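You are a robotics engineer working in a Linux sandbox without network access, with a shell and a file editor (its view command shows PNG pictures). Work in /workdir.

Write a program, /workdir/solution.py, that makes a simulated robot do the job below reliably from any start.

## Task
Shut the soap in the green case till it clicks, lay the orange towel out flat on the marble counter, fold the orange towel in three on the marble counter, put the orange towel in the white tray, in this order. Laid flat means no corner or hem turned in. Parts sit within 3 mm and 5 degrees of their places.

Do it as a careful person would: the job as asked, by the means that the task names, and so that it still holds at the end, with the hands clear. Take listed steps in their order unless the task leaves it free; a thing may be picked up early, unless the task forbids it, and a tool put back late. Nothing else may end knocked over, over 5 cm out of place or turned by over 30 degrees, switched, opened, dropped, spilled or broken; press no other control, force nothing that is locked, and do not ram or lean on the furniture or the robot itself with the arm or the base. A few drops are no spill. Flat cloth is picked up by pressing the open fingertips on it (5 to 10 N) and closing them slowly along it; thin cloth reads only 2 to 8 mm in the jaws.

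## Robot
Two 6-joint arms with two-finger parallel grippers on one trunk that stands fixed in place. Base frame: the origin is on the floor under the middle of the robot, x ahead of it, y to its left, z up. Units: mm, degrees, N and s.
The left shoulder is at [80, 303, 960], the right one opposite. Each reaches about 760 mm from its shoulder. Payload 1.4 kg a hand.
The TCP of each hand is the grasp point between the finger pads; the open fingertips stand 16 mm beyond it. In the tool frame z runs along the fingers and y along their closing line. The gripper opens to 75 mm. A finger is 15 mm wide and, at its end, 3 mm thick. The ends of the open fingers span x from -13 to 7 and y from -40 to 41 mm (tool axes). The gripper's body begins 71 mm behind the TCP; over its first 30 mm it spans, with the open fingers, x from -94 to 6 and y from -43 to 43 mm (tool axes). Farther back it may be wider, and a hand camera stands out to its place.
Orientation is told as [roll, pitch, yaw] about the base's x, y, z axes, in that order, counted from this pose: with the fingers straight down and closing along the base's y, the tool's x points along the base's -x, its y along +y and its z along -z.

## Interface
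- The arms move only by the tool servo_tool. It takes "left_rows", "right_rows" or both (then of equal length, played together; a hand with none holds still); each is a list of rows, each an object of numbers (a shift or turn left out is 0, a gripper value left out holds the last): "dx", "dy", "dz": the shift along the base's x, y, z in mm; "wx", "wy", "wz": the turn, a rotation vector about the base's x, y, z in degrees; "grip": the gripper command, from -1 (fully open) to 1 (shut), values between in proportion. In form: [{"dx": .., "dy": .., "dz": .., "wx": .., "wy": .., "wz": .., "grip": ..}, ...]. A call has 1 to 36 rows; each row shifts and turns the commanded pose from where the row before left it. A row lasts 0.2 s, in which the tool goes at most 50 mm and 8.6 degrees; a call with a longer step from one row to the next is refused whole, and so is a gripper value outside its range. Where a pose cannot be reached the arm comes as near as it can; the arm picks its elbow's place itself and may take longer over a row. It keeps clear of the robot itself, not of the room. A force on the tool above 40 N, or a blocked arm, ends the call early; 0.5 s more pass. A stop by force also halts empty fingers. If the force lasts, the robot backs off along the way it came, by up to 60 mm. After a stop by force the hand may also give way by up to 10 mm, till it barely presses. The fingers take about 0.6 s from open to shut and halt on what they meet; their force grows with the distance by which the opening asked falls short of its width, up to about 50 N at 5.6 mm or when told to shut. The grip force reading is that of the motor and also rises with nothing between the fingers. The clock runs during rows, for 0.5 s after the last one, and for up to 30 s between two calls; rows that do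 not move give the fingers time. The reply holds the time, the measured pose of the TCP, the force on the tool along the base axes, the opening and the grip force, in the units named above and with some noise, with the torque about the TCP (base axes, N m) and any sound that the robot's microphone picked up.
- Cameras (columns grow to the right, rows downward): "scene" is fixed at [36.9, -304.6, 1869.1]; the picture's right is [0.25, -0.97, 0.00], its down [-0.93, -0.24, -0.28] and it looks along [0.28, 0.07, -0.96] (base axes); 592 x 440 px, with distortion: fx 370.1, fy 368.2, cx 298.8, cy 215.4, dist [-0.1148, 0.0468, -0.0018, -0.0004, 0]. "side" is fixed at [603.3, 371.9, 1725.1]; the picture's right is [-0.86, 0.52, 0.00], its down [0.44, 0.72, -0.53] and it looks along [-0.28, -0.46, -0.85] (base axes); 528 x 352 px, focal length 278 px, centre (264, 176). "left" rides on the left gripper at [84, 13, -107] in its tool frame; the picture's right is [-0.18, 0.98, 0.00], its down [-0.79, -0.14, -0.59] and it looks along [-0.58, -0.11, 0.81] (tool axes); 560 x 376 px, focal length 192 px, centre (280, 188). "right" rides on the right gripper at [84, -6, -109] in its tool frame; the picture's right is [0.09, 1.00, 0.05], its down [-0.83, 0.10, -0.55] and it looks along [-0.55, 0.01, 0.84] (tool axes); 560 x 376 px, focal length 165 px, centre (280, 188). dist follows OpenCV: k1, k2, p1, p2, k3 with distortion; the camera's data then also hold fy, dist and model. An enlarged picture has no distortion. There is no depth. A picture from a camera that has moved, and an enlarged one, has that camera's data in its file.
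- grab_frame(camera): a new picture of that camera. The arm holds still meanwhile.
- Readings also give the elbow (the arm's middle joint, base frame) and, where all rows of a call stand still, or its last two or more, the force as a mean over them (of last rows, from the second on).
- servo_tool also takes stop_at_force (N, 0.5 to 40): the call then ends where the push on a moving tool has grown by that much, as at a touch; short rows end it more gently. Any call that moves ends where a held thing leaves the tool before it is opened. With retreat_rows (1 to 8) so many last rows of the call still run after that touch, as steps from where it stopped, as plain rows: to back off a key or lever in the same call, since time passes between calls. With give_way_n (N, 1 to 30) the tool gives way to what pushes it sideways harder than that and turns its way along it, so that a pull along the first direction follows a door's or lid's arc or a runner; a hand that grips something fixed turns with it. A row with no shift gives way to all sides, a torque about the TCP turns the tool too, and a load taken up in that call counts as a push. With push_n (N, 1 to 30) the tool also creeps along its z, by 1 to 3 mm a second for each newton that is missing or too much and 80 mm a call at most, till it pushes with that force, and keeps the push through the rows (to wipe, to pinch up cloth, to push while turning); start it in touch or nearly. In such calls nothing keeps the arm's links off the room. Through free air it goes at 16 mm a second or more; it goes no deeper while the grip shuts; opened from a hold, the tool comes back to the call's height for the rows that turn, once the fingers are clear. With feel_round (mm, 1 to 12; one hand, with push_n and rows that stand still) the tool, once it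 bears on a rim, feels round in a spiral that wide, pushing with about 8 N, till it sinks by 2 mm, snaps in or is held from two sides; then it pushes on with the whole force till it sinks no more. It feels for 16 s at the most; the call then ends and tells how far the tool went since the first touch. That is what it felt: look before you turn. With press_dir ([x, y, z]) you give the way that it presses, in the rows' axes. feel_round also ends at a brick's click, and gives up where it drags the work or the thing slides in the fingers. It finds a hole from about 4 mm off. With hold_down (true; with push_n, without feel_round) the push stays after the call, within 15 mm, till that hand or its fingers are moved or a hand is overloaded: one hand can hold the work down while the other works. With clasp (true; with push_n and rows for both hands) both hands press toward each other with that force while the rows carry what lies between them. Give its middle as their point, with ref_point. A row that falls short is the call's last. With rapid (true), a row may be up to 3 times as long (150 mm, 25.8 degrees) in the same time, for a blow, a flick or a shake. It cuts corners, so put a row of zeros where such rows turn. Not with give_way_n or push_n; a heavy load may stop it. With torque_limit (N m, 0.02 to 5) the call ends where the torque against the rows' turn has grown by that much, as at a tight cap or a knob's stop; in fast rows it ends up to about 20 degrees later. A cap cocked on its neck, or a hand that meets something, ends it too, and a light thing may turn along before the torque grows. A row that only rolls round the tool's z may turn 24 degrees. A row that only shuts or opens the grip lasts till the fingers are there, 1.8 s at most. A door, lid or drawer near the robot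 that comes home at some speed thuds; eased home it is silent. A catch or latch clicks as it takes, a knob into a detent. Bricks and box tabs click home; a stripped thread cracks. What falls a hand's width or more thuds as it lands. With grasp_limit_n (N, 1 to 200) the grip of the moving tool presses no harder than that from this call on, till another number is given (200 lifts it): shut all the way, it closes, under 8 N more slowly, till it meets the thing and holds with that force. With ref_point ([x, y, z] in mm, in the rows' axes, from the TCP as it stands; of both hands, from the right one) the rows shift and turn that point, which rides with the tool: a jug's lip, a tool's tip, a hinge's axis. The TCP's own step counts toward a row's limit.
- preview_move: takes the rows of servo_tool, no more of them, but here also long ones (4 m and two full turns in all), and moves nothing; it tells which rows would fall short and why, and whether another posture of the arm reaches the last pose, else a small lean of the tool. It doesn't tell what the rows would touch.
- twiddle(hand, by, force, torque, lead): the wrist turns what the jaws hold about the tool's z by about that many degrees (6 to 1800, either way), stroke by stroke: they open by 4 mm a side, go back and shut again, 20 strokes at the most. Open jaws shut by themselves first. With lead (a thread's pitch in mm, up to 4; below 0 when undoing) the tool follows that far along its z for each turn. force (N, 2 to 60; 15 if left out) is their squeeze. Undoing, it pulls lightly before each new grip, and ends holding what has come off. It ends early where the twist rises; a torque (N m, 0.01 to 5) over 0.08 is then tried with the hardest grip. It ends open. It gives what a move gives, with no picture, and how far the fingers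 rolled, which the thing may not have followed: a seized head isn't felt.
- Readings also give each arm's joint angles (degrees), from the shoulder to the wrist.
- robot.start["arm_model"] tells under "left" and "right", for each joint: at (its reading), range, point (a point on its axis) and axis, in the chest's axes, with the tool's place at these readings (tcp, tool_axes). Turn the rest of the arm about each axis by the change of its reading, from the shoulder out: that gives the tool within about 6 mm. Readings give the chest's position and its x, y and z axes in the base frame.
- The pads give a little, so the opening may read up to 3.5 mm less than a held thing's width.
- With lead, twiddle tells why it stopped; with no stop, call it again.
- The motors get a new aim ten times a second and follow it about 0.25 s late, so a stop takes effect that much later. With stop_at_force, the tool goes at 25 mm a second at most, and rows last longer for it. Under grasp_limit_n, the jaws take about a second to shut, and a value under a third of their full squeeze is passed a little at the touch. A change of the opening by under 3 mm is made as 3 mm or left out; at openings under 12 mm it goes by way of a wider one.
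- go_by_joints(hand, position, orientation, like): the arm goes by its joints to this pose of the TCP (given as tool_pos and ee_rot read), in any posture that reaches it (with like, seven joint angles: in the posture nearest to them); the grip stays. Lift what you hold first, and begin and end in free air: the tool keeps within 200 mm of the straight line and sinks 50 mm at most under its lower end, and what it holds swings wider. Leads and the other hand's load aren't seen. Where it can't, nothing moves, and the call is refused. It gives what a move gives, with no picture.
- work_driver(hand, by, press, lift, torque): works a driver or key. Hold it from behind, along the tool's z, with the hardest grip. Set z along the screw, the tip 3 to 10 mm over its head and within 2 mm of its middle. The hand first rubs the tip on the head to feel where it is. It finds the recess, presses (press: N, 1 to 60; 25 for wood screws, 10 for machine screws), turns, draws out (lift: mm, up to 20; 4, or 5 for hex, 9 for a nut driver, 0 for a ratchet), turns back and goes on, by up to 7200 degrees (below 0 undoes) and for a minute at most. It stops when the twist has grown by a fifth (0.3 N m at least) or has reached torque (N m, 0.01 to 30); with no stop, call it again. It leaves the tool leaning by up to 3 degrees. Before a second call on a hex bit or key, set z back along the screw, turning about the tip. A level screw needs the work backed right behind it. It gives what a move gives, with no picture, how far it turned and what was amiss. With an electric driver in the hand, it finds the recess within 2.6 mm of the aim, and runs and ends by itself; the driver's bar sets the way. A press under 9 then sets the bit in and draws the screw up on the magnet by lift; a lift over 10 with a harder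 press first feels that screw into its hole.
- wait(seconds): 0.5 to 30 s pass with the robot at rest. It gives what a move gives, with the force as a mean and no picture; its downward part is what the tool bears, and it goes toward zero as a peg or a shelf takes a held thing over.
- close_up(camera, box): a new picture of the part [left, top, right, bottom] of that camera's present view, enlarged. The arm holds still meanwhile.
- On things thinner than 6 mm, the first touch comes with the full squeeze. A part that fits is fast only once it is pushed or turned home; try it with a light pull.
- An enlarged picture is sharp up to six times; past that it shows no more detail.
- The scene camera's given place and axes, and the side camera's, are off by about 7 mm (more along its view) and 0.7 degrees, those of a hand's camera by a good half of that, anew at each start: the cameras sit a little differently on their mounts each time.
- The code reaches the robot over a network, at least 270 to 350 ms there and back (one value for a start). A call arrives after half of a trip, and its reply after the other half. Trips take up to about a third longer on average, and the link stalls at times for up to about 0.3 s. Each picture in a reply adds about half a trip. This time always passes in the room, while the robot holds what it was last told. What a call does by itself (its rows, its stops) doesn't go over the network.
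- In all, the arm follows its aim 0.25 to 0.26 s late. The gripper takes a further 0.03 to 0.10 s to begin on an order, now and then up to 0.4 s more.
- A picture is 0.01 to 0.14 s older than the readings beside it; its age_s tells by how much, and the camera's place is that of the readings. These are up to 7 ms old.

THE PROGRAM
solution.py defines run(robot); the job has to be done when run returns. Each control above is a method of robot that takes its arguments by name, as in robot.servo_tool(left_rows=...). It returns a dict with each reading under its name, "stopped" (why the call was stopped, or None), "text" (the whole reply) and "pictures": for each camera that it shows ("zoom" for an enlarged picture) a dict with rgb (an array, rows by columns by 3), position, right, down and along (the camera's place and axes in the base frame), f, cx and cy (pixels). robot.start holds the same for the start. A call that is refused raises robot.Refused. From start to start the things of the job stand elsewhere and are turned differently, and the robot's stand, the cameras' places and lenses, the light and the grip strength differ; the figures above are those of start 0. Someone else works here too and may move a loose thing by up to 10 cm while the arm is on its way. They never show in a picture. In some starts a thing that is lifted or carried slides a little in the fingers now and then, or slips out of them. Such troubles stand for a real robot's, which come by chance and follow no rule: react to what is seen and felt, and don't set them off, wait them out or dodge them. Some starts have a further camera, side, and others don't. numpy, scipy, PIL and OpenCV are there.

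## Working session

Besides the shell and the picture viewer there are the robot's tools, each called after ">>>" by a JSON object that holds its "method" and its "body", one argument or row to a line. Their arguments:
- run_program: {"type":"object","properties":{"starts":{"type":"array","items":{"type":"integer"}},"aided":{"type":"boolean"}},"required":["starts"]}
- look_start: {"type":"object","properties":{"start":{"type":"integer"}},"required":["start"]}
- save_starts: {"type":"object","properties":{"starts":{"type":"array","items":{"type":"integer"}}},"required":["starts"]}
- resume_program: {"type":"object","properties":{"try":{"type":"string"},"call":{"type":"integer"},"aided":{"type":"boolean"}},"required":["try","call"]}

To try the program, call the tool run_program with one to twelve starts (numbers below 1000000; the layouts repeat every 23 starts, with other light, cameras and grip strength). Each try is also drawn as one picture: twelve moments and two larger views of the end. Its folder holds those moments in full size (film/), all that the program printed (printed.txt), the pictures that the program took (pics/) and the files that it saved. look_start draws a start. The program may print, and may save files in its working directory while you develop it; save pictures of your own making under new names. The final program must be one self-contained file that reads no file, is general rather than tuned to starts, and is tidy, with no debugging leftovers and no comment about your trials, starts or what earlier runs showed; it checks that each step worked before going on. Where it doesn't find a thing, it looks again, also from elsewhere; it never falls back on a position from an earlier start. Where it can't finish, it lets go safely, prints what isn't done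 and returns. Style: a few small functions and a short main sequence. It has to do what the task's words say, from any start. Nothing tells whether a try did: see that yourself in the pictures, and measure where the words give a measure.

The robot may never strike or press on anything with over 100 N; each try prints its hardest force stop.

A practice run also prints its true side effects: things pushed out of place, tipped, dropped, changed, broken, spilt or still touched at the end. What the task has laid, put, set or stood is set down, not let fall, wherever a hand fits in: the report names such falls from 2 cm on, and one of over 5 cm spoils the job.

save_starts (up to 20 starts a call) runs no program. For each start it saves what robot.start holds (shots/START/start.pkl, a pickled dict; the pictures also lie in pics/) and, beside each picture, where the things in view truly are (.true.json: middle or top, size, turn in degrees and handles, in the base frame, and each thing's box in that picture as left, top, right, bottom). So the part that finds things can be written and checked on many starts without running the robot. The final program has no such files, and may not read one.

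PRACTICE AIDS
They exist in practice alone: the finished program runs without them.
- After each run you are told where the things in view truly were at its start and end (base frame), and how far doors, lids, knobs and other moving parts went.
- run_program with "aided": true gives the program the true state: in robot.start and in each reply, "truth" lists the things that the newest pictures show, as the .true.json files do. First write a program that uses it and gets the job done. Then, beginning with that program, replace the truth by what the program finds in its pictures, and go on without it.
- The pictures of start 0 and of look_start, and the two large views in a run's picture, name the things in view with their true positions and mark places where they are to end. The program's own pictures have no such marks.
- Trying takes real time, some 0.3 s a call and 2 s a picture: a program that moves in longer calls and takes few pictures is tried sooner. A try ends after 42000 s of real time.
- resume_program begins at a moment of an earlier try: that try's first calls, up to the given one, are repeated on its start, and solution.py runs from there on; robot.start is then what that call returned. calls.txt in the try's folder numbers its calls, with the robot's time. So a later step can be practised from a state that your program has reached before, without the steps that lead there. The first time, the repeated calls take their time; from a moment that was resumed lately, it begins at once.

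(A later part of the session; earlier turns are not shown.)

```bash
cd /workdir && sed -n 520,1010p solution.py
```

```text
        hand = nearest(self.hands, middle)
        wrist = np.interp(np.linalg.norm(middle - hand.root), [450, 850], [85, 58])
        hand.play(hand.swing_to([heading(middle - hand.root), -10, 90, wrist, 0, 0]))
        view = TopView(middle, np.add(half, 100), step).add(hand.picture())
        park(self.hands)
        yield view

    def look(self):
        """Takes the hands away and returns a fresh top view of the towel, with its mask and its points."""
        park(self.hands)
        rough = self.overview()
        towel = orange_cloth(rough, self.behind_edge(rough))
        for view in self.views(self.at(150, -300) if towel is None else rough.points[towel].mean(0), (220, 300)):
            view.towel = orange_cloth(view, self.behind_edge(view))
            if view.towel is not None:
                self.view, view.cloth = view, view.points[view.towel]
                return view
        raise Failed("the towel is not in sight")

    def find_room(self):
        """Notes the things round the towel, and the left end, the middle and the far side of the room they leave."""
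        close, view = self.look(), self.overview()
        places, (bright, red, yellow) = self.local(view.points), shades(view.rgb, self.behind_edge(view))
        taken = (np.abs(red + yellow) > 0.17) | (np.abs(red) > 0.15) | (bright < -0.7)
        taken &= view.seen & (places[..., 0] > 20) & ~view.under_towel(close)
        taken = grown(grown(taken, -3), 3)
        self.things, self.case, self.rim = places[taken], places[taken & (red < -0.15)], np.zeros((0, 3))
        heap, sides = self.local(close.cloth)[:, 1], self.things[self.things[:, 0] < 170, 1]
        self.end = sides[sides > heap.max() + 50].min(initial=heap.min() + 650)
        self.middle = np.clip(self.local(np.zeros(3))[1], self.end - 340, self.end - 230)
        behind = self.things[np.abs(self.things[:, 1] - self.middle) < LENGTH / 2 + 10, 0]
        self.far = np.clip(behind.min(initial=300) - 3, WIDTH - 8, WIDTH + 18)

    def find_post(self):
        """Points along the blue lever that stands upright behind the soap's board, if there is one."""
        view = survey(self.robot, self.at(350, self.end + 20, 55), 130, 2)
        _, red, yellow = shades(view.rgb, view.seen)
        for lever in blobs((red + yellow < -0.27) & (red < -0.06) & (yellow < -0.06), 80)[:1]:
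            distances = np.linalg.norm((view.points[lever] - view.eye + 200 * self.axes[:, 0])[:, :2], axis=1)
            foot = view.points[lever][distances < distances.min() + 35].mean(0)
            return np.linspace(foot, foot + self.axes @ [0, -30, 190], 12)
        return np.zeros((0, 3))


class Hand(Arm):
    """An arm that checks by its camera where its fingertips truly are."""

    def __init__(self, robot, side):
        super().__init__(robot, side)
        self.mount, self.post = np.zeros(3), np.zeros((0, 3))

    def clearance(self, tip, axes):
        """How much more than a safe distance the hand's body keeps from the post."""
        points = (self.post - tip) @ axes
        return np.linalg.norm(points - np.clip(points, *HAND_BOX), axis=1).min(initial=np.inf) - 26

    def slack(self, tip, axes):
        return min(super().slack(tip, axes), self.clearance(tip, axes))

    def yaw(self):
        return heading(self.goal[1][:, 1]) - 90

    def picture(self, points=None, margin=20):
        """A picture from the hand's camera, enlarged round these points in the tool frame if any are given."""
        if points is None:
            camera = self.robot.grab_frame(camera=self.side)["pictures"][self.side]
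        else:
            whole, (tip, axes) = self.robot.start["pictures"][self.side], self.reading(self.robot.start)
            pixels = project(whole, self.root + tip + points @ axes.T)
            box = np.clip([pixels.min(0) - margin, pixels.max(0) + margin], 0, whole["rgb"].shape[1::-1])
            camera = self.robot.close_up(camera=self.side, box=box.ravel().tolist())["pictures"]["zoom"]
        (read, read_axes), (tip, axes) = self.reading(), self.pose()
        seat = (camera["position"] - self.root - read) @ read_axes + self.mount
        return moved_camera(camera, tip + axes @ seat, axes @ read_axes.T @ camera_axes(camera))

    def find_fingertips(self):
        error = mount_error(self.picture(OPEN_TIPS, 32), *self.pose())
        if error is not None:
            self.mount = self.mount + error
        return error is not None

    def sight(self, chart):
        """Corrects the hand's pose by the marble's veins; tells whether they were recognised."""
        camera, (tip, axes) = self.picture(), self.pose()
        found = locate_camera(camera, chart)
        if found is None or found["matches"] < 30:
            return False
        turn = rotvec(camera_axes(found) @ camera_axes(camera).T)
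        shift = found["position"] + rot(turn) @ (tip - camera["position"]) - tip
        if np.linalg.norm(turn) > (2.5 if self.error.any() else 12):
            return False
        self.correct(tip + shift, rot(turn) @ axes, 0.6 + (50 / found["matches"])**3)
        return True

    def calibrate(self, counter, spot):
        """Finds out, over a bare spot of the marble, where the fingertips truly are: by sight, then by touch."""
        axes = self.leaning(spot, tool_axes(heading(spot - self.root), 5))
        self.play([grip_row(75)] + self.travel(spot + 70 * UP, axes))
        if not (self.find_fingertips() and self.sight(counter.chart)):
            return False
        self.play([grip_row(10)] + self.line(spot + 15 * UP, speed=100) + self.line(spot - 10 * UP, speed=30))
        height = self.pose()[0][2] - spot[2] - 3 * abs(axes[2, 0])
        self.move(spot + 70 * UP, speed=100)
        self.mount += np.clip(height, -8, 8) * axes[2]
        self.error[8] -= np.clip(height, -8, 8)
        self.goal = self.forward(self.aim)
        return True

    def leaning(self, tip, axes):
        """These axes, leaned outward as far as the reach to tip and the post demand, and back from the trunk."""
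        outward = toward(heading(tip - self.root))
        for lean in np.arange(0, 0.95 * np.degrees(np.arccos(axes[:, 2] @ outward)), 1.5):
            leaned = rot(unit(np.cross(axes[:, 2], outward)) * lean) @ axes
            _, _, elbow, wrist, _, _ = self.joints(tip, leaned)
            reached = elbow > LOW[2] + np.interp(tip[2], [850, 1200], [5, 25]) and wrist < HIGH[3] - 2
            if reached and (lean > 30 or self.clearance(tip, leaned) > 0):
                break
        return next((back for lean in range(0, 31, 2) for back in [rot([0, lean, 0]) @ leaned]
                     if self.room(tip, back) > 0), leaned)

    def reach(self, tip, axes=None, speed=200.0):
        """Rows for a straight move in which the tool leans as it must."""
        return self.line(tip, self.leaning(tip, self.goal[1] if axes is None else axes), speed)

    def rise(self, level=CRUISE):
        """Rows that take the fingertips straight up to this level, if they are well below it."""
        return self.reach(np.r_[self.goal[0][:2], level]) if self.goal[0][2] < level - 30 else []

    def travel(self, tip, axes):
        """Rows that take the fingertips up, over, and down to tip."""
        above = np.r_[tip[:2], CRUISE]
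        return self.rise() + self.swing_to(self.joints(above, self.leaning(above, axes))) + self.line(tip, axes)


def nearest(hands, *places):
    return min(hands, key=lambda hand: max(np.linalg.norm(place - hand.root) for place in places))


def park(hands):
    """Swings the arms up and out to the sides, clear of the counter and of the scene camera's view."""
    for hand in hands:
        if hand.room(*hand.goal) < -3:
            hand.move(hand.goal[0] + [35, 0, 15])
    rows = [hand.rise() + hand.swing_to([75 * np.sign(hand.root[1]), 0, 95, 80, 0, 0]) for hand in hands]
    if max(map(len, rows)) > 1:
        together(hands, rows)
    for hand in hands:
        if np.abs(hand.aim + hand.bias - hand.posture()).max() > 2.5:
            hand.resync()


# ---------------------------------------------------------------- the towel

Corner = namedtuple("Corner", "flaw place inward angle")
Oblong = namedtuple("Oblong", "middle yaw deep wide gap")
Pinch = namedtuple("Pinch", "flaw hand corner tip yaw lean opening turn")
CROWDED = 50                                 # the flaw of a pinch that is only made for want of any other


def cloth_corners(view):
    """The corners of the towel's outline, the cleanest right angles first."""
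    edge = ndimage.gaussian_filter1d(outline(view.towel), 1.0, axis=0, mode="wrap")
    run = np.r_[0, np.cumsum(np.linalg.norm(np.diff(edge, axis=0), axis=1))]
    edge = view.place(np.column_stack([np.interp(np.arange(0, run[-1], 1 / view.step), run, c) for c in edge.T]))
    chord = np.linalg.norm(np.roll(edge, 14, 0) - np.roll(edge, -14, 0), axis=1)
    creases = ndimage.gaussian_gradient_magnitude(np.log(view.rgb[..., 1] + 6), 1.5)
    inner, corners = grown(view.towel, -5), []
    for i in np.flatnonzero((chord < 25) & (chord == ndimage.minimum_filter1d(chord, 21, mode="wrap"))):
        legs = [edge[(i + way * np.arange(3, 26)) % len(edge)] for way in (1, -1)]
        ways = [unit(leg[-6:].mean(0) - leg[:6].mean(0)) for leg in legs]
        inward = unit(ways[0] + ways[1])
        near = inner & (np.linalg.norm(view.points - edge[i] - 25 * inward, axis=-1) < 20)
        if view.towel[np.linalg.norm(view.points - edge[i] - 8 * inward, axis=-1) < 2].sum() < 5 or near.sum() < 100:
            continue
        bow = sum(np.std(np.cross(leg - leg[0], way)[:, 2]) for leg, way in zip(legs, ways))
        angle = np.degrees(np.arccos(ways[0] @ ways[1]))
        flaw = abs(angle - 90) / 20 + bow / 1.5 + np.percentile(creases[near], 95) / 0.06
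        corners.append(Corner(flaw, edge[i], heading(inward), angle))
    return sorted(corners, key=lambda corner: corner.flaw)


def openness(view):
    return len(view.cloth) / (LENGTH * WIDTH)


def farthest(view, direction):
    return view.cloth[np.argmax(view.cloth @ direction)]


def towel_end(view, place, flaw=1.5):
    """The end of the towel at this place of its outline, as a Corner."""
    near = view.cloth[np.linalg.norm(view.cloth - place, axis=1) < 55]
    return Corner(flaw, place, heading(near.mean(0) - place), 360 * len(near) * view.step**2 / (np.pi * 55**2))


def towel_ends(view):
    """The left and the right end of a towel that lies drawn out."""
    left = farthest(view, toward(90))
    right = view.cloth[np.argmax(np.linalg.norm(view.cloth - left, axis=1))]
    return towel_end(view, left), towel_end(view, right)


def hidden_hem(view, start, end):
    """The share of the best nearly straight line between two corners along which no hem shows."""
    along, across = np.meshgrid(np.linspace(0.04, 0.96, 70), np.arange(-50.0, 51), indexing="ij")
    places = start + along[..., None] * (end - start) + across[..., None] * unit(np.cross(UP, end - start))
    tones = sample(blur(np.log(view.rgb[..., 1] + 6) - view.towel, 0.8), view.pixel(places))
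    costs = np.clip(1.3 - np.abs(np.gradient(tones, axis=1)) / 0.04, 0, 1)
    costs[[0, -1]] += np.maximum(np.abs(across[0]) - 14, 0)
    total, bend = costs[0], 0.04 * np.subtract.outer(across[0], across[0])**2
    for cost in costs[1:]:
        total = cost + (total + bend).min(1)
    return total.min() / len(costs)


def crowding(counter, tip, yaw, lean):
    """How much is in the way of a pinch: the counter's edge, other things, the soap case, the tray's rim."""
    place, axes = counter.local(tip), rot(UP * (yaw - counter.yaw))
    count = int(place[0] < 3 + 22 * abs(axes[0, 1]))
    for points, behind in ((counter.things, 15), (counter.case, 170 if lean > 25 else 15), (counter.rim, 25)):
        ahead, aside, _ = ((points - place) @ axes).T
        count += np.any((np.abs(aside) < 44) & (-behind < ahead) & (ahead < 40 - lean / 2))
    return count


def least_lean(hand, tip, yaw):
    """How far a hand turned to this yaw has to lean to set both fingertips down at tip; infinite if it cannot."""
    for lean in range(0, 41, 5):
        if min(hand.slack(tip + UP * rise, tool_axes(yaw, lean)) for rise in (-10, 50)) > 2:
            return lean
    return np.inf


def plan_pinch(counter, hand, corner, turn, goal):
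    """The best Pinch at a corner that leaves the wrist room to turn it so far on the way to goal, or None."""
    tip, pointed, options = corner.place + 33 * toward(corner.inward), corner.angle < 75, []
    for yaw in heading(tip - hand.root) + np.arange(-110, 111, 10):
        lean, facing = least_lean(hand, tip, yaw), np.cos(np.radians(yaw - corner.inward))
        if lean < np.inf:
            flaw = (1 - facing**2) * (4.0 if pointed else 1.5) + 0.3 * max(facing, 0) + lean / 40
            flaw += CROWDED * crowding(counter, tip, yaw, lean)
            flaw += max(abs(yaw + turn - heading(goal - hand.root)) - 105, 0) / 40
            options.append(Pinch(flaw, hand, corner, tip, yaw, lean, 64 if pointed else 56, turn))
    return min(options, key=lambda option: option.flaw, default=None)


def is_roomy(plan):
    return bool(plan) and plan.flaw < CROWDED


def poise(counter, hand, tip, axes, opening):
    """Brings the fingertips, so far open, above a spot."""
    rows = hand.travel(tip + 60 * UP, axes)
    hand.play([rows[0] | grip_row(opening)] + rows[1:])
    hand.sight(counter.chart)


def press(hand, tip, axes=None):
    """Sets the fingertips down on the spot below them."""
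    hand.move(tip + 25 * UP, axes, 100)
    hand.settle(2.5, 2)
    hand.move(tip - 5 * UP, axes, 50)


def pinch(counter, plan):
    """Presses the open fingertips on the cloth and shuts them along it; tells whether they hold it."""
    hand, axes = plan.hand, tool_axes(plan.yaw, plan.lean)
    poise(counter, hand, plan.tip, hand.leaning(plan.tip + 60 * UP, axes), plan.opening)
    press(hand, plan.tip, axes)
    if not hand.play([grip_row(plan.opening * share) for share in (0.75, 0.5, 0.25, 0)], grasp_limit_n=200):
        hand.play([grip_row(0)])
    return hand.width() > 2.4


def carry_rows(hand, tips, yaw):
    """Rows through these places of the fingertips, turning to upright at this yaw on the way."""
    start = hand.goal[1]
    tilt = unit(np.cross(-UP, start[:, 2])) * np.degrees(np.arccos(min(-start[2, 2], 1)))
    first = hand.aim[0] + wrapped(heading((rot(-tilt) @ start)[:, 1]) - 90 - hand.aim[0])
    reach = heading(tips[-1] - hand.root)
    last = reach + np.clip((first if yaw is None else yaw) - reach, -112, 112)
    shares = np.arange(1, len(tips) + 1) / len(tips)
    turns = [rot(tilt * (1 - share)) @ tool_axes(first + (last - first) * share) for share in shares]
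    return hand.through([hand.joints(tip, hand.leaning(tip, axes)) for tip, axes in zip(tips, turns)])


def carry(hands, *stations, yaws=None, speed=150.0):
    """Moves the fingertips of these hands in step through stations, each of which has a place for every hand."""
    rows = [[] for _ in hands]
    for tips in stations:
        count = 1 + int(max(np.linalg.norm(tip - hand.goal[0]) for hand, tip in zip(hands, tips)) / (0.2 * speed))
        for hand, tip, yaw, own in zip(hands, tips, yaws or [None, None], rows):
            own += carry_rows(hand, np.linspace(hand.goal[0], tip, max(count, 18 if yaws else 1) + 1)[1:], yaw)
    return together(hands, rows)


def let_go(hands):
    together(hands, [[grip_row(58)]] * len(hands))
    carry(hands, [hand.goal[0] + 90 * UP for hand in hands])


def depths_at(counter, hand, side, distances):
    """The depths at which this side of the counter is so far from the arm's root."""
    depth, own, _ = counter.local(hand.root)
    return depth + np.sqrt(np.maximum(np.square(distances) - (side - own)**2, 0))


def easy_depth(counter, hand, side):
    return np.clip(depths_at(counter, hand, side, 605), 35, 100)


def trail(counter, hand):
    """The way along which this hand can best trail the hanging towel onto the counter, to the left hand's reach."""
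    (depth, side, _), last = counter.local(hand.root), easy_depth(counter, counter.hands[0], counter.end - 65)
    start = max(counter.end - 540, side - np.sqrt(max(690**2 - (100 - depth)**2, 0)))
    stop = min(counter.end - 65, side + np.sqrt(max(650**2 - (100 - depth)**2, 0)))
    return [counter.at(100 + share**3 * (last - 100), start + share * (stop - start), height)
            for share, height in ((0, 450), (0.22, 370), (0.82, 45), (1, 20))]


def trail_down(counter, hand, yaw):
    """Lifts the towel that the hand holds till it hangs free, and trails it onto the counter."""
    way = trail(counter, hand)
    carry([hand], way[:1], yaws=[yaw])
    carry([hand], way[1:2], way[2:3], speed=240)
    carry([hand], way[3:], yaws=[yaw - 90])
    let_go([hand])
    return way[-1:]


def put_down(counter, hands):
    """Lays the towel down if a hand still holds it, and frees the hands; returns where that hand lets go."""
    holder = next((hand for hand in hands[::-1] if 2 < hand.width() < 25 and counter.local(hand.goal[0])[2] > 60), None)
    for hand in hands:
        if hand is not holder:
            let_go([hand])
            park([hand])
    return trail_down(counter, holder, holder.yaw()) if holder else []


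def draw_out(counter, hands, corners):
    """Lifts the towel by the best of these corners and trails it along the counter; returns where that is put down."""
    options = []
    for hand, corner, lap in product(hands, corners, (-360, 0, 360)):
        way = trail(counter, hand)
        plan = plan_pinch(counter, hand, corner, wrapped(counter.yaw - corner.inward) + lap, way[0])
        if plan:
            options.append((corner.flaw + 0.4 * plan.flaw + max(380 - (way[-1] - way[0])[1], 0) / 30, plan))
    if not options:
        raise Failed("the towel is out of reach")
    _, plan = min(options, key=lambda option: option[0])
    lift = 150 if counter.local(plan.tip)[1] < counter.end else 380
    if pinch(counter, plan) and carry([plan.hand], [plan.tip + lift * UP]):
        return trail_down(counter, plan.hand, plan.yaw + plan.turn)
    return put_down(counter, [plan.hand])


def stretch(counter, plans):
    """Lifts two pinched corners and parts them till the cloth between is taut; returns half their distance."""
    hands, yaws, least = [plan.hand for plan in plans], [plan.yaw + plan.turn for plan in plans], np.inf
    for half in np.arange(np.linalg.norm(plans[0].tip - plans[1].tip) / 2 - 20, 225, 8):
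        if not carry(hands, [counter.at(100, counter.middle + side, 280) for side in (half, -half)], yaws=yaws):
            return None
        lag = 2 * half - np.linalg.norm(hands[0].pose()[0] - hands[1].pose()[0])
        least, yaws = min(least, lag), None
        if lag > least + 12:
            return half - (lag - least - 5) / 2
    return half


def sweep(counter, hand, side, toward_robot):
    """The way along which a hand, at this side of the counter, lays the hanging towel down.

    Toward the robot it starts with a quick drop, so that the lower hem lands while it still swings behind."""
    far, (inner, outer) = counter.far, np.maximum(depths_at(counter, hand, side, [150, 630]), [-40, 60])
    if toward_robot:
        way = zip(far - np.array([15, 15, 25, 68, 155, 190, 220]), (270, 235, 188, 164, 125, 83, 20))
    else:
        way = (inner, 250), (inner, 170), (min(far - 100, outer), 50), (min(far - 30, outer), 20)
    return [counter.at(depth, side, height) for depth, height in way]


def spread(counter, plans, toward_robot):
    """Stretches the towel between two corners and lays it down; returns where these are put down.

    Corners too far apart for a hem are laid away from the robot, lest a flap drag the towel off the counter."""
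    hands = [plan.hand for plan in plans]
    lifted = all(pinch(counter, plan) for plan in plans) and carry(hands, [hand.goal[0] + 100 * UP for hand in hands])
    half = lifted and stretch(counter, plans)
    if half:
        if toward_robot and 2 * half > np.interp(openness(counter.view), [0.4, 0.6, 0.8], [335, 368, 385]):
            toward_robot, yaws = False, [plan.yaw + plan.turn + turn for plan, turn in zip(plans, (-45, 45))]
            carry(hands, [counter.at(100, counter.middle + side, 280) for side in (half, -half)], yaws=yaws)
        sides = min(counter.middle, counter.end - 65 - half) + np.array([half, -half])
        stations = list(zip(*[sweep(counter, hand, side, toward_robot) for hand, side in zip(hands, sides)]))
        if carry(hands, *stations[:2]) and carry(hands, *stations[2:], speed=245 if toward_robot else 200):
            carry(hands, [tip - 18 * UP for tip in stations[-1]], speed=60)
            let_go(hands)
            return stations[-1]
    return put_down(counter, hands)


def lies_behind(left, right):
    """Whether the cloth runs away from the robot at the cleaner of these two corners."""
    return np.cross(right.place - left.place, toward(min(left, right, key=lambda corner: corner.flaw).inward))[2] > 0


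def plan_pair(counter, hands, corners, inward):
    """Pinches for both hands at two corners that are to be turned till they point inward by this angle, or None."""
    plans = [plan_pinch(counter, hand, corner, wrapped(counter.yaw - sign * inward - corner.inward),
                        counter.at(100, counter.middle + sign * 165))
             for hand, corner, sign in zip(hands, corners, (1, -1))]
    return plans if all(map(is_roomy, plans)) else None


def free_hems(view, held, stuck):
    """The left and right ends of the long hems that lie free, the surest first.

    The corners by which the towel was last held count as second best, and not as a pair if that left it stuck."""
    corners, options = cloth_corners(view), []
    corners += [end._replace(flaw=3) for end in towel_ends(view)
                if all(np.linalg.norm(end.place - corner.place) > 25 for corner in corners)]
    for tip in held:
        for i in np.flatnonzero([np.linalg.norm(corner.place - tip) < 70 for corner in corners])[:1]:
            corners[i] = corners[i]._replace(flaw=np.clip(corners[i].flaw, 1.3 if stuck else 1.1, 1.5))
    for left, right in product(corners, corners):
        way, (clean, other) = right.place - left.place, sorted([left, right], key=lambda corner: corner.flaw)
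        askew = abs(abs(wrapped(heading(way) - clean.inward, 180)) - 45)
        if -65 < np.linalg.norm(way) - LENGTH < 22 and way[1] < -150 and clean.flaw < 1.2 and askew < 16:
            hidden = hidden_hem(view, left.place, right.place)
            if hidden < 0.2:
                options.append((clean.flaw + 0.4 * min(other.flaw, 3) + 5 * hidden + askew / 15, (left, right)))
    return [hem for _, hem in sorted(options, key=lambda option: option[0])]


def plan_hem(counter, hands, hems):
    """Pinches at the two ends of the first of these hems that the hands can take, or None."""
    return next(filter(None, (plan_pair(counter, hands, hem, 45 if lies_behind(*hem) else 135) for hem in hems)), None)


def tow(counter, hands, hem):
    """Lets the other hand drag the end of a hem toward the hand that cannot pinch it; tells whether it has tried."""
    for hand, other, corner, side in zip(hands, hands[::-1], hem, (counter.end - 65, counter.middle - 165)):
        goal = counter.at(easy_depth(counter, hand, side), side)
        own, plan = (plan_pinch(counter, either, corner, 0, goal) for either in (hand, other))
        if is_roomy(plan) and not is_roomy(own):
            goal = plan.tip + (goal - plan.tip) / max(np.linalg.norm(goal - plan.tip) / 120, 1)
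            if pinch(counter, plan):
                carry([other], [plan.tip + 25 * UP], [goal + 25 * UP], [goal + 5 * UP], speed=100)
            let_go([other])
            return True
    return False


def rectangle(counter):
    """The Oblong that the towel's outline makes; its gap is how far the cloth stays from the worst corner."""
    view, middle = counter.view, counter.view.cloth.mean(0)
    angle = counter.yaw + wrapped(cv2.minAreaRect(outline(view.towel))[2] - counter.yaw, 90)
    local = (view.cloth - middle) @ rot(UP * angle)
    size = np.sqrt(12) * local.std(0)
    gap = max((size.sum() / 2 - (local @ [a, b, 0]).max()) / np.sqrt(2) for a in (1, -1) for b in (1, -1))
    return Oblong(middle, angle, size[0], size[1], gap)


def ripple(view):
    """How strongly ridges shade the towel: about 0.05 where it lies smooth."""
    weight, tone = np.float32(grown(view.towel, -6)), np.log(view.rgb[..., 1] + 6)
    fine, coarse = (blur(tone * weight, sigma) / (blur(weight, sigma) + 1e-3) for sigma in (2.5, 14))
    return np.percentile(np.abs(fine - coarse)[weight > 0], 99.5)


def bluntness(view, yaw):
    """How much the bluntest corner of the spread towel lacks of a sharp tip, as where that is turned in."""
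    areas, depths = np.arange(300, 4000), [np.sort(view.cloth @ toward(yaw + turn)) for turn in range(45, 360, 90)]
    return max(b / a / 2 for a, b, _ in (np.polyfit(depth[areas] - depth[0], areas, 2) for depth in depths))


def lies_flat(view, shape, leeway):
    """Whether the towel shows its whole face, without ridges, and all four corners."""
    lack = 1 - openness(view)
    whole = lack < 0 or lack < 0.026 * leeway and ripple(view) < 0.13 * leeway
    return whole and shape.gap < 12 * leeway and bluntness(view, shape.yaw) < 9.5 * leeway


def poise_to_slide(counter, hand, spot, shift, opening):
    """Poises the hand over a spot. Far out it is shut and lies on its side, which keeps its camera off the counter."""
    reach = heading(spot - hand.root)
    ways = [(tool_axes(reach, lean), opening) for lean in range(5, 36, 5)]
    ways += [(tool_axes(reach + 80, lean, reach), 0) for lean in range(10, 66, 5)]
    places = spot - 20 * UP, spot + 25 * UP, spot + shift - 20 * UP, spot + shift + 25 * UP
    reaching = (way for way in ways if min(hand.slack(tip, way[0]) for tip in places) > 3)
```

```bash
cd /workdir && sed -n 1010,1400p solution.py
```

```text
    reaching = (way for way in ways if min(hand.slack(tip, way[0]) for tip in places) > 3)
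    poise(counter, hand, spot, *next(reaching, ways[-1]))


def slide(hand, spot, shift, force):
    """Presses on the thing at the spot below the fingertips and slides it, for as long as they stay on it."""
    press(hand, spot)
    goal, left = hand.pose()[0] + shift, np.linalg.norm(shift)
    going = hand.play(hand.bear_down(force) + [{}])
    for _ in range(7 + int(left / 7)):
        if not going or left < 4 or (hand.goal[0] - goal) @ unit(shift) > 40 or hand.pose()[0][2] < spot[2] - 10:
            break
        jammed = np.linalg.norm(hand.reply[hand.side + "_contact_force"]) > 15 + force
        step = 2.5 * UP if jammed else min(left + 4, 10) * unit(shift)
        going = hand.play(hand.reach(hand.goal[0] + step, speed=55))
        left = (goal - hand.pose()[0]) @ unit(shift)
    hand.play(hand.reach(np.r_[hand.pose()[0][:2], hand.goal[0][2]]) + hand.bear_down(0) + hand.rise())


def smooth(counter, hands, shape):
    """Slides a hem of the spread towel outward where it is rucked up or overhangs; tells whether there was need."""
    (depths, sides, _), pulls = counter.local(counter.view.cloth).T, []
    for offset, weight in ((0, 1.4), (150, 1), (-150, 1)):
        side = sides.mean() + offset
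        near, far = np.percentile(depths[np.abs(sides - side) < 25], [0.5, 99.5])
        lack = max(min(WIDTH + 6 - (far - near), 120 * (ripple(counter.view) - 0.08)), 0)
        overhang = WIDTH - far if near < -3 else 0
        pulls.append((weight, min(counter.far - far, lack + overhang), counter.at(far - 30, side), 1))
        pulls.append((weight * 0.8, min(near + 12, lack), counter.at(near + 35, side), -1))
    _, length, spot, sign = max(pulls, key=lambda pull: pull[0] * pull[1])
    if length > 7:
        hand, shift = nearest(hands, spot), sign * length * toward(shape.yaw)
        poise_to_slide(counter, hand, spot, shift, 50)
        slide(hand, spot, shift, 4)
    return length > 7


def shake_out(counter, hands, held):
    """Spreads the towel by its ends if it lies drawn out, or else draws it out; returns where it was let go."""
    view = counter.view
    corners, ends = cloth_corners(view), towel_ends(view)
    if len(held) == 1:
        pair = np.linalg.norm(ends[0].place - ends[1].place) > 350 and plan_pair(counter, hands, ends, 90)
        if pair:
            return spread(counter, pair, False)
        corners.append(ends[1]._replace(flaw=0))
    corners += [towel_end(view, farthest(view, toward(way)), 5) for way in range(0, 360, 60)]
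    corners.append(Corner(9, view.cloth.mean(0) - 33 * toward(0), 0, 180))
    return draw_out(counter, hands, [corner for corner in corners
                                     if all(np.linalg.norm(corner.place - tip) > 70 for tip in held)])


def lay_out(counter, hands):
    """Works at the towel until it lies flat: by a free hem for as long as that opens it further, or else afresh."""
    held, strokes, spreads, before, towed = [], 0, 0, 0.0, False
    for attempt in range(70):
        view, shape = counter.look(), rectangle(counter)
        share = openness(view)
        spread_out = share > 0.72 and shape.gap < 25 and shape.wide > LENGTH - 30
        if spread_out and strokes < 4 and smooth(counter, hands, shape):
            strokes += 1
            continue
        if spread_out and lies_flat(view, shape, 1 + attempt / 100):
            return
        gaining = spreads < 5 and share > min(1.1 * before, 0.8)
        hems = free_hems(view, held, share < 1.03 * before) if gaining else []
        plans, strokes = plan_hem(counter, hands, hems), 0
        towed = not plans and not towed and any(tow(counter, hands, hem) for hem in hems)
        if plans:
            held = spread(counter, plans, lies_behind(*[plan.corner for plan in plans]))
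            spreads, before = spreads + 1, share * (len(held) == 2)
        elif towed:
            before = 0.0
        else:
            held, spreads, before = shake_out(counter, hands, held), 0, 0.0
    raise Failed("the towel does not lie flat")


# ---------------------------------------------------------------- folding, and the tray

TRAY = np.array([305.0, 205.0, 25.0])
SHARES = np.arange(1, 21) / 20
LOW_ARCH = np.column_stack([SHARES, 0.325 * np.sin(np.pi * SHARES)])      # way and height, as shares of its span
ROUND_ARCH = np.column_stack([np.sin(np.pi / 2 * SHARES)**2, 0.5 * np.sin(np.pi * SHARES)])


def plan_turn(counter, hands, start, goal, way):
    """The hand that can best turn the cloth over this way from start to goal, and its axes at start; or None."""
    options = []
    for hand, skew in product(hands, (0, -15, 15, -30, 30)):
        yaw = counter.yaw + wrapped(heading(way) + 90 - counter.yaw, 180) + skew
        lean = least_lean(hand, start, yaw)
        if lean < np.inf:
            axes = tool_axes(yaw, lean)
            last = rot(np.cross(UP, way) * 55) @ axes
            cramp = max(15 - min(hand.room(goal + step * (way + UP), last) for step in (0, 40)), 0)
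            options.append((lean + abs(skew) + cramp + np.linalg.norm(goal - hand.root) / 10, (hand, axes)))
    return min(options, key=lambda option: option[0], default=(0, None))[1]


def turn_over(counter, hands, spot, goal, arch):
    """Pinches the cloth between a spot and the hem behind it, and lays that spot face down at goal."""
    way, tips = toward(heading(goal - spot)), spot + arch @ [goal - spot, np.linalg.norm(goal - spot) * UP]
    plan = plan_turn(counter, hands, spot - 22 * way, goal, way)
    if not plan:
        return False
    hand, axes = plan
    poise(counter, hand, spot - 22 * way, hand.leaning(spot - 22 * way + 60 * UP, axes), 46)
    press(hand, spot - 22 * way, axes)
    rows = hand.line(hand.goal[0] + 22 * way, speed=20)
    hand.play([row | grip_row(width) for row, width in zip(rows, np.linspace(40, 0, len(rows)))] + [grip_row(0)])
    if hand.width() > 2.4:
        roll = np.cross(UP, way) * np.interp(np.linalg.norm(goal - hand.root), [620, 720], [55, 20])
        hand.play(hand.through([hand.joints(tip, hand.leaning(tip, rot(roll * share) @ axes))
                                for tip, share in zip(tips, SHARES)]))
    carried = np.linalg.norm(hand.goal[0] - goal) < 30
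    hand.play([grip_row(36)] + hand.reach(hand.goal[0] + 40 * way * carried + 40 * UP, speed=100))
    carry([hand], [hand.goal[0] + 50 * UP])
    return carried


def has_thirds(shape, thirds, leeway=1.0):
    """Whether the towel's outline is a neat oblong of so many thirds of its length."""
    misfit = max(abs(shape.deep - WIDTH - 10), abs(shape.wide - thirds * LENGTH / 3 - 3))
    return max(shape.gap / 16, misfit / 25) < leeway


def near_corner(shape, turn):
    """The near corner of an Oblong from which it stretches the way of this turn; that way; and the way along it."""
    way, away = toward(shape.yaw + turn), toward(shape.yaw)
    return shape.middle - shape.wide / 2 * way - shape.deep / 2 * away, way, away


def is_pleated(view, flat, corner, way, away):
    """Whether an edge runs beside the fold that begins at this corner, where the flap has doubled back on itself.

    Edges that also show in the view of the flat towel are those of shadows."""
    places = corner + np.moveaxis(np.mgrid[45:130:2, 22:88], 0, -1) @ [away, way]
    tones = [sample(blur(np.log(either.rgb[..., 1] + 6), 1.2), either.pixel(places)) for either in (view, flat)]
    edges, shadows = np.abs(np.gradient(tones, axis=2)).max(2)
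    return np.mean((edges > 0.037) & (shadows < 0.03)) > 0.5


def fold_flap(counter, hands, flat, turn, thirds, bare, height):
    """Folds one end of the towel in, corner by corner, till so many thirds are left; tells whether they are.

    The flap goes the way of this turn from the counter's depth, and leaves so much of the towel bare."""
    started = False
    for _ in range(5):
        view, shape = counter.view, rectangle(counter)
        if has_thirds(shape, thirds):
            return not is_pleated(view, flat, *near_corner(shape, turn))
        if has_thirds(shape, thirds + 1):
            corner, way, away = near_corner(shape, turn)
            started = turn_over(counter, hands, corner + 40 * way + max(15, 8 - counter.local(corner)[0]) * away,
                                corner + (shape.wide - bare - 50) * way + 5 * away + height * UP, LOW_ARCH)
        elif started:
            near, far = farthest(view, way - away), farthest(view, way + away)
            way, away = toward(heading(far - near) + turn), unit(far - near)
            loose = towel_end(view, farthest(view, -way))
            turn_over(counter, hands, loose.place + 42 * toward(loose.inward),
                      far - (bare + 31) * way - 34 * away + height * UP, ROUND_ARCH)
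        else:
            break
        counter.look()
    return False


def fold_in_three(counter, hands):
    flat = counter.view
    return all(fold_flap(counter, hands, flat, *flap) for flap in ((-90, 2, LENGTH / 3 + 17, 35), (90, 1, 4, 45)))


def find_tray(counter):
    """The middle of the tray's floor and the heading of its long side: a plain white oblong with a sharp rim."""
    for view in counter.views(counter.at(190, counter.end + 270, TRAY[2]), 330, 2.5):
        bright, red, yellow = shades(view.rgb, counter.behind_edge(view))
        warm = red + yellow
        veined = blur(np.abs(blur(warm, 0.8) - blur(warm, 3.2)), 1.6)
        white = (view.seen & (bright > -0.4) & (warm > -0.25)) * np.clip(0.5 - 10 * warm, 0, 1)
        plain = np.where(view.under_towel(counter.view), 0.6, white / (1 + (veined / 0.008)**2))
        score, middle, yaw = find_oblong(view, plain, TRAY, counter.yaw + np.arange(-30, 31, 1.5))
        if score > 0.011:
            middle = view.lowered(middle, counter.origin[2] + TRAY[2])
            corners = middle + TRAY / 2 * [[1, 1, 0], [1, -1, 0], [-1, -1, 0], [-1, 1, 0]] @ rot(-UP * yaw)
            counter.rim = counter.local(np.linspace(corners, np.roll(corners, 1, 0), 30).reshape(-1, 3))
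            return middle - (TRAY[2] - 4) * UP, yaw
    raise Failed("the tray is not in sight")


def plan_stack(hands, shape, goal, goal_yaw):
    """The best Pinch across the near end of the folded towel for laying it at goal, or None."""
    tip, options = shape.middle + (63 - shape.deep / 2) * toward(shape.yaw) + 6 * UP, []
    for hand, across, flip, lean in product(hands, (90, -90, 75, -75), (0, 180), range(0, 31, 5)):
        yaw, turn, end = shape.yaw + across, goal_yaw + flip - shape.yaw, goal - 50 * toward(goal_yaw + flip)
        last = tool_axes(yaw + turn, lean)
        leaned = hand.leaning(end, last)
        tilt = np.linalg.norm(rotvec(leaned @ last.T))
        slack = min(hand.slack(tip - 15 * UP, tool_axes(yaw, lean)), hand.slack(end, leaned))
        if tilt < min(35 - lean, 12) and slack > 1:
            options.append(Pinch(lean + 2 * tilt + flip / 10 - 1.5 * abs(across), hand, None, tip, yaw, lean, 70, turn))
    return min(options, key=lambda option: option.flaw, default=None)


def move_stack(counter, plan, shape, goal):
    """Lifts the folded towel by one end and lays it down at goal from its other end on.

    A step back spreads the short end, and the fingers stroke their pinch out as they open."""
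    hand, away = plan.hand, toward(shape.yaw + plan.turn)
    first, last = (tool_axes(plan.yaw + turn, plan.lean) for turn in (0, plan.turn))
    if pinch(counter, plan) and hand.width() > 7:
        rows = hand.reach(plan.tip + 50 * toward(shape.yaw) + 110 * UP, first, 150)
        rows += hand.reach(plan.tip + 90 * toward(shape.yaw) + 265 * UP, first, 150)
        rows += hand.reach(goal + 20 * away + 265 * UP, last, 150)
        for along, height in ((110, 195), (82, 145), (-24, 60), (18, 14), (-52, 8), (-52, -8)):
            rows += hand.reach(goal + along * away + height * UP, last, 100 if height > 50 else 60)
        if hand.play(rows):
            rows = hand.line(hand.goal[0] - 25 * away + 6 * UP, rot(np.cross(away, UP) * 12) @ last, speed=15)
            hand.play([row | grip_row(width) for row, width in zip(rows, np.linspace(14, 72, len(rows)))])
    hand.play([grip_row(72)] + hand.rise(hand.goal[0][2] + 90))


def put_in_tray(counter, hands):
    """Lays the folded towel in the tray, and by its other end again if need be; tells whether it lies there neatly.

    Where neither hand reaches both it and the tray, it is first laid where the other hand can take over."""
    ends = [counter.yaw]
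    for attempt in range(8):
        shape, (goal, yaw) = rectangle(counter), find_tray(counter)
        inside = np.all(np.abs((counter.view.cloth - goal) @ rot(UP * yaw)) < TRAY / 2)
        leeway = 0.72 + 0.12 * attempt
        if inside and has_thirds(shape, 1, min(leeway, 1.2)) and ripple(counter.view) < 0.38 * leeway:
            return True
        middle = counter.view.lowered(shape.middle, LEVEL + 15) - 15 * UP
        shapes = [shape._replace(middle=middle, yaw=end + wrapped(shape.yaw - end, 180)) for end in ends]
        goals = (goal, yaw), (counter.at(130, counter.end - 80), counter.yaw)
        moves = [(plan_stack(hands, end, *place), end, place[0]) for place, end in product(goals, shapes)]
        move = next((move for move in moves if move[0]), None)
        if not (move and has_thirds(shape, 1, 2.2)):
            break
        move_stack(counter, *move)
        ends = move[1].yaw + move[0].turn + np.array([180, 0])
        counter.look()
    return False


# ---------------------------------------------------------------- the soap and its case

Shape = namedtuple("Shape", "size radius profile")           # the profile lists heights and insets of the wall
Part = namedtuple("Part", "shape foot axes")                 # its x axis runs along its length
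Transfer = namedtuple("Transfer", "flaw hand hold part place")   # the hold is the fingertips' pose in the part's axes
SOAP = Shape((62, 36, 22), 5, ((0, 5), (1.5, 1.5), (5, 0), (17, 0), (20.6, 1.3), (22, 4.5)))
CASE = Shape((84, 56, 18), 8.1, ((0, 3.4), (1.5, 1), (5, 0), (10.3, 0), (18, 3.9)))
LID = Shape((84, 56, 20), 7.2, ((0, 0.9), (3.4, 0), (15.6, 0), (18.7, 1.4), (20, 4.8)))
BOARD = Shape((240, 110, 6), 5, ((0, 0), (6, 0)))


def surface(shape):
    """Points on the rounded corners of a shape, counted from the middle of its foot."""
    ways = np.array([toward(quarter + angle) for quarter in range(0, 360, 90) for angle in (1, 30, 60, 89)])
    centres = np.sign(ways) * (np.array(shape.size) / 2 - shape.radius)
    return np.concatenate([centres + (shape.radius - inset) * ways + height * UP for height, inset in shape.profile])


def placed(part, points=None):
    """Points given in the part's own axes, or else its surface, in the base frame."""
    return part.foot + (surface(part.shape) if points is None else points) @ part.axes.T


def contour(camera, part, cover):
    """Points of the part, in its own axes, along its outline where the cover leaves it free; and its normals there."""
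    pixels = project(camera, placed(part))
    hull = cv2.convexHull(np.float32(pixels), returnPoints=False)[:, 0]
    hull = np.r_[hull, hull[0]]
    sides = np.diff(pixels[hull], axis=0)
    run = np.r_[0, np.cumsum(np.linalg.norm(sides, axis=1))]
    marks = (np.arange(200) + 0.5) / 200 * run[-1]
    normals = (sides[:, ::-1] * [1, -1] / np.diff(run)[:, None])[np.searchsorted(run, marks) - 1]
    points = np.column_stack([np.interp(marks, run, values) for values in surface(part.shape)[hull].T])
    if cover is None:
        return points, normals
    hull = cv2.convexHull(np.float32(project(camera, placed(cover))))
    inside = np.array([cv2.pointPolygonTest(hull, pixel, True) for pixel in project(camera, placed(part, points))])
    free = inside <= max(-5, np.sort(inside)[10])
    return points[free], normals[free]


def edge_strength(tones, pixels, normals, sigma):
    """How surely, from 0 to 1, the tones drop at these pixels along the normals."""
    smooth = blur(tones, sigma)
    steps = (sample(smooth, pixels - sigma * normals) - sample(smooth, pixels + sigma * normals)).clip(0).sum(-1)
    return steps / (steps + 0.05)


def refine(camera, guess, cover=None, search=20):
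    """The part moved till its outline fits the picture; None if it is not about there."""
    red, green, blue = np.moveaxis(np.log(camera["rgb"] + 6.0), -1, 0)
    tones = np.dstack([green, -green, red - blue, blue - red] if guess.shape is SOAP else [(green - red) / 5] * 2)
    scale, middle = camera["f"] / ((guess.foot - camera["position"]) @ camera["along"]), guess.shape.size[2] / 2

    def moved(change):
        return raised(shifted(guess, *change[:2], middle)._replace(axes=guess.axes @ rot(change[3:])), -middle)

    def drawn(change):
        return project(camera, placed(moved(change), points * (1 + change[2] / 100)))

    def misses(change):
        return np.sum((drawn(change) - edges) * normals, 1)[seen] / scale

    (points, normals), steps = contour(camera, guess, cover), np.linspace(-search, search, 27)
    shifts = np.array(list(product(steps, steps, [0])))
    strengths = edge_strength(tones, project(camera, placed(guess, points + shifts[:, None])), normals, 0.9 * scale)
    change = np.r_[shifts[strengths.mean(1).argmax()], 0, 0, 0]
    stiffness = np.array([0, 0, 0.1, 3, 3, 0] if cover else [0, 0, 0.1, 0.08, 0.08, 0])
    for search in (5, 3, 2):
        (points, normals), offsets = contour(camera, moved(change), cover), np.arange(-search, search, 0.1)[:, None]
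        pixels = drawn(change) + scale * offsets[:, None] * normals
        strengths = edge_strength(tones, pixels, normals, 1.3) * (1 - 0.02 * np.abs(offsets))
        edges, seen = pixels[strengths.argmax(0), np.arange(len(points))], strengths.max(0) > 0.25
        change = optimize.least_squares(lambda c: np.r_[misses(c), np.tile(c * stiffness, 10)], change,
                                        loss="cauchy", f_scale=search / 4).x
    share = np.sum(np.abs(misses(change)) < 1.2) / len(points)
    part, ray = moved(change), guess.foot - camera["position"]
    nearer = ray * change[2] / 100 / (1 + (ray[2] / 200)**2)
    return part._replace(foot=part.foot - nearer) if share > 0.5 and abs(change[2]) < 10 else None


def find_part(view, fill, shape, level, least=0.026):
    """The part of this shape whose rim at this level fits a top view best; or None. And the pixels it takes."""
    score, middle, yaw = find_oblong(view, fill, shape.size, np.arange(-90, 90, 3))
    part = Part(shape, middle, rot(UP * yaw))
    if score < least:
        return None, np.zeros_like(view.seen)
    return part._replace(foot=view.lowered(middle, level)), covers(part, view.points, 0)


def find_parts(counter, view):
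    """The board, the soap, the case and the lid in a top view, with None for those that do not show."""
    bright, red, yellow = shades(view.rgb, view.seen)
    relief, level = blur(np.abs(blur(bright, 1) - blur(bright, 3)), 1), counter.origin[2]
    over = counter.behind_edge(view)
    green = over & (red < -0.15) & (yellow > -0.05)
    cream = over & (bright > -0.3) & (np.abs(red + yellow - 0.1) < 0.25) & (red > -0.1)
    soap, soapy = find_part(view, cream / (1 + (relief / 0.03)**2), SOAP, level + 24)
    wood = np.where(grown(green | soapy, 2), 0.7, np.clip(16 * (red + yellow) * over - 2, -2, 1))
    (board, _), parts = find_part(view, wood, BOARD, level + 4, 0.012), {SOAP: soap}
    for _ in range(2):
        whole = ndimage.binary_fill_holes(green | grown(soapy, 3) & grown(green, 8))
        part, inside = find_part(view, whole, LID, level + 15)
        if part:
            shape, green = CASE if relief[grown(inside, -5)].mean() > 0.018 else LID, green & ~grown(inside, 2)
            parts.setdefault(shape, part._replace(shape=shape))
    for part in filter(None, parts.values()):
        part.foot[2] = level + BOARD.size[2] * (min(2 * overlap(part, board), 1)**0.4 if board else 1)
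    return board, parts[SOAP], parts.get(CASE), parts.get(LID)


def borne(part, board):
    """Of a hundred points spread over the part's foot, those that lie over the board."""
    points = placed(part, np.mgrid[-4.5:5, -4.5:5, :1].reshape(3, -1).T / 9.5 * part.shape.size)
    return points[covers(board, points, 0)]


def overlap(part, board):
    return len(borne(part, board)) / 100


def turned(part, degrees):
    return part._replace(axes=part.axes @ rot(UP * degrees))


def shifted(part, *shift):
    return part._replace(foot=placed(part, np.array(shift)))


def raised(part, height):
    return shifted(part, 0, 0, height)


def levelled(part):
    middle = part.shape.size[2] / 2
    return raised(raised(part, middle)._replace(axes=rot(UP * heading(part.axes[:, 0]))), -middle)


def covers(part, points, margin):
    """For each point, whether it lies over the part's outline grown by this margin."""
    return np.all((np.abs((points - part.foot) @ part.axes) < np.array(part.shape.size) / 2 + margin)[..., :2], -1)


def reach_for(hand, part, hold, margin=1):
    """The pose in which the hand has this hold on the part, and how far both must tilt outward for the reach."""
```

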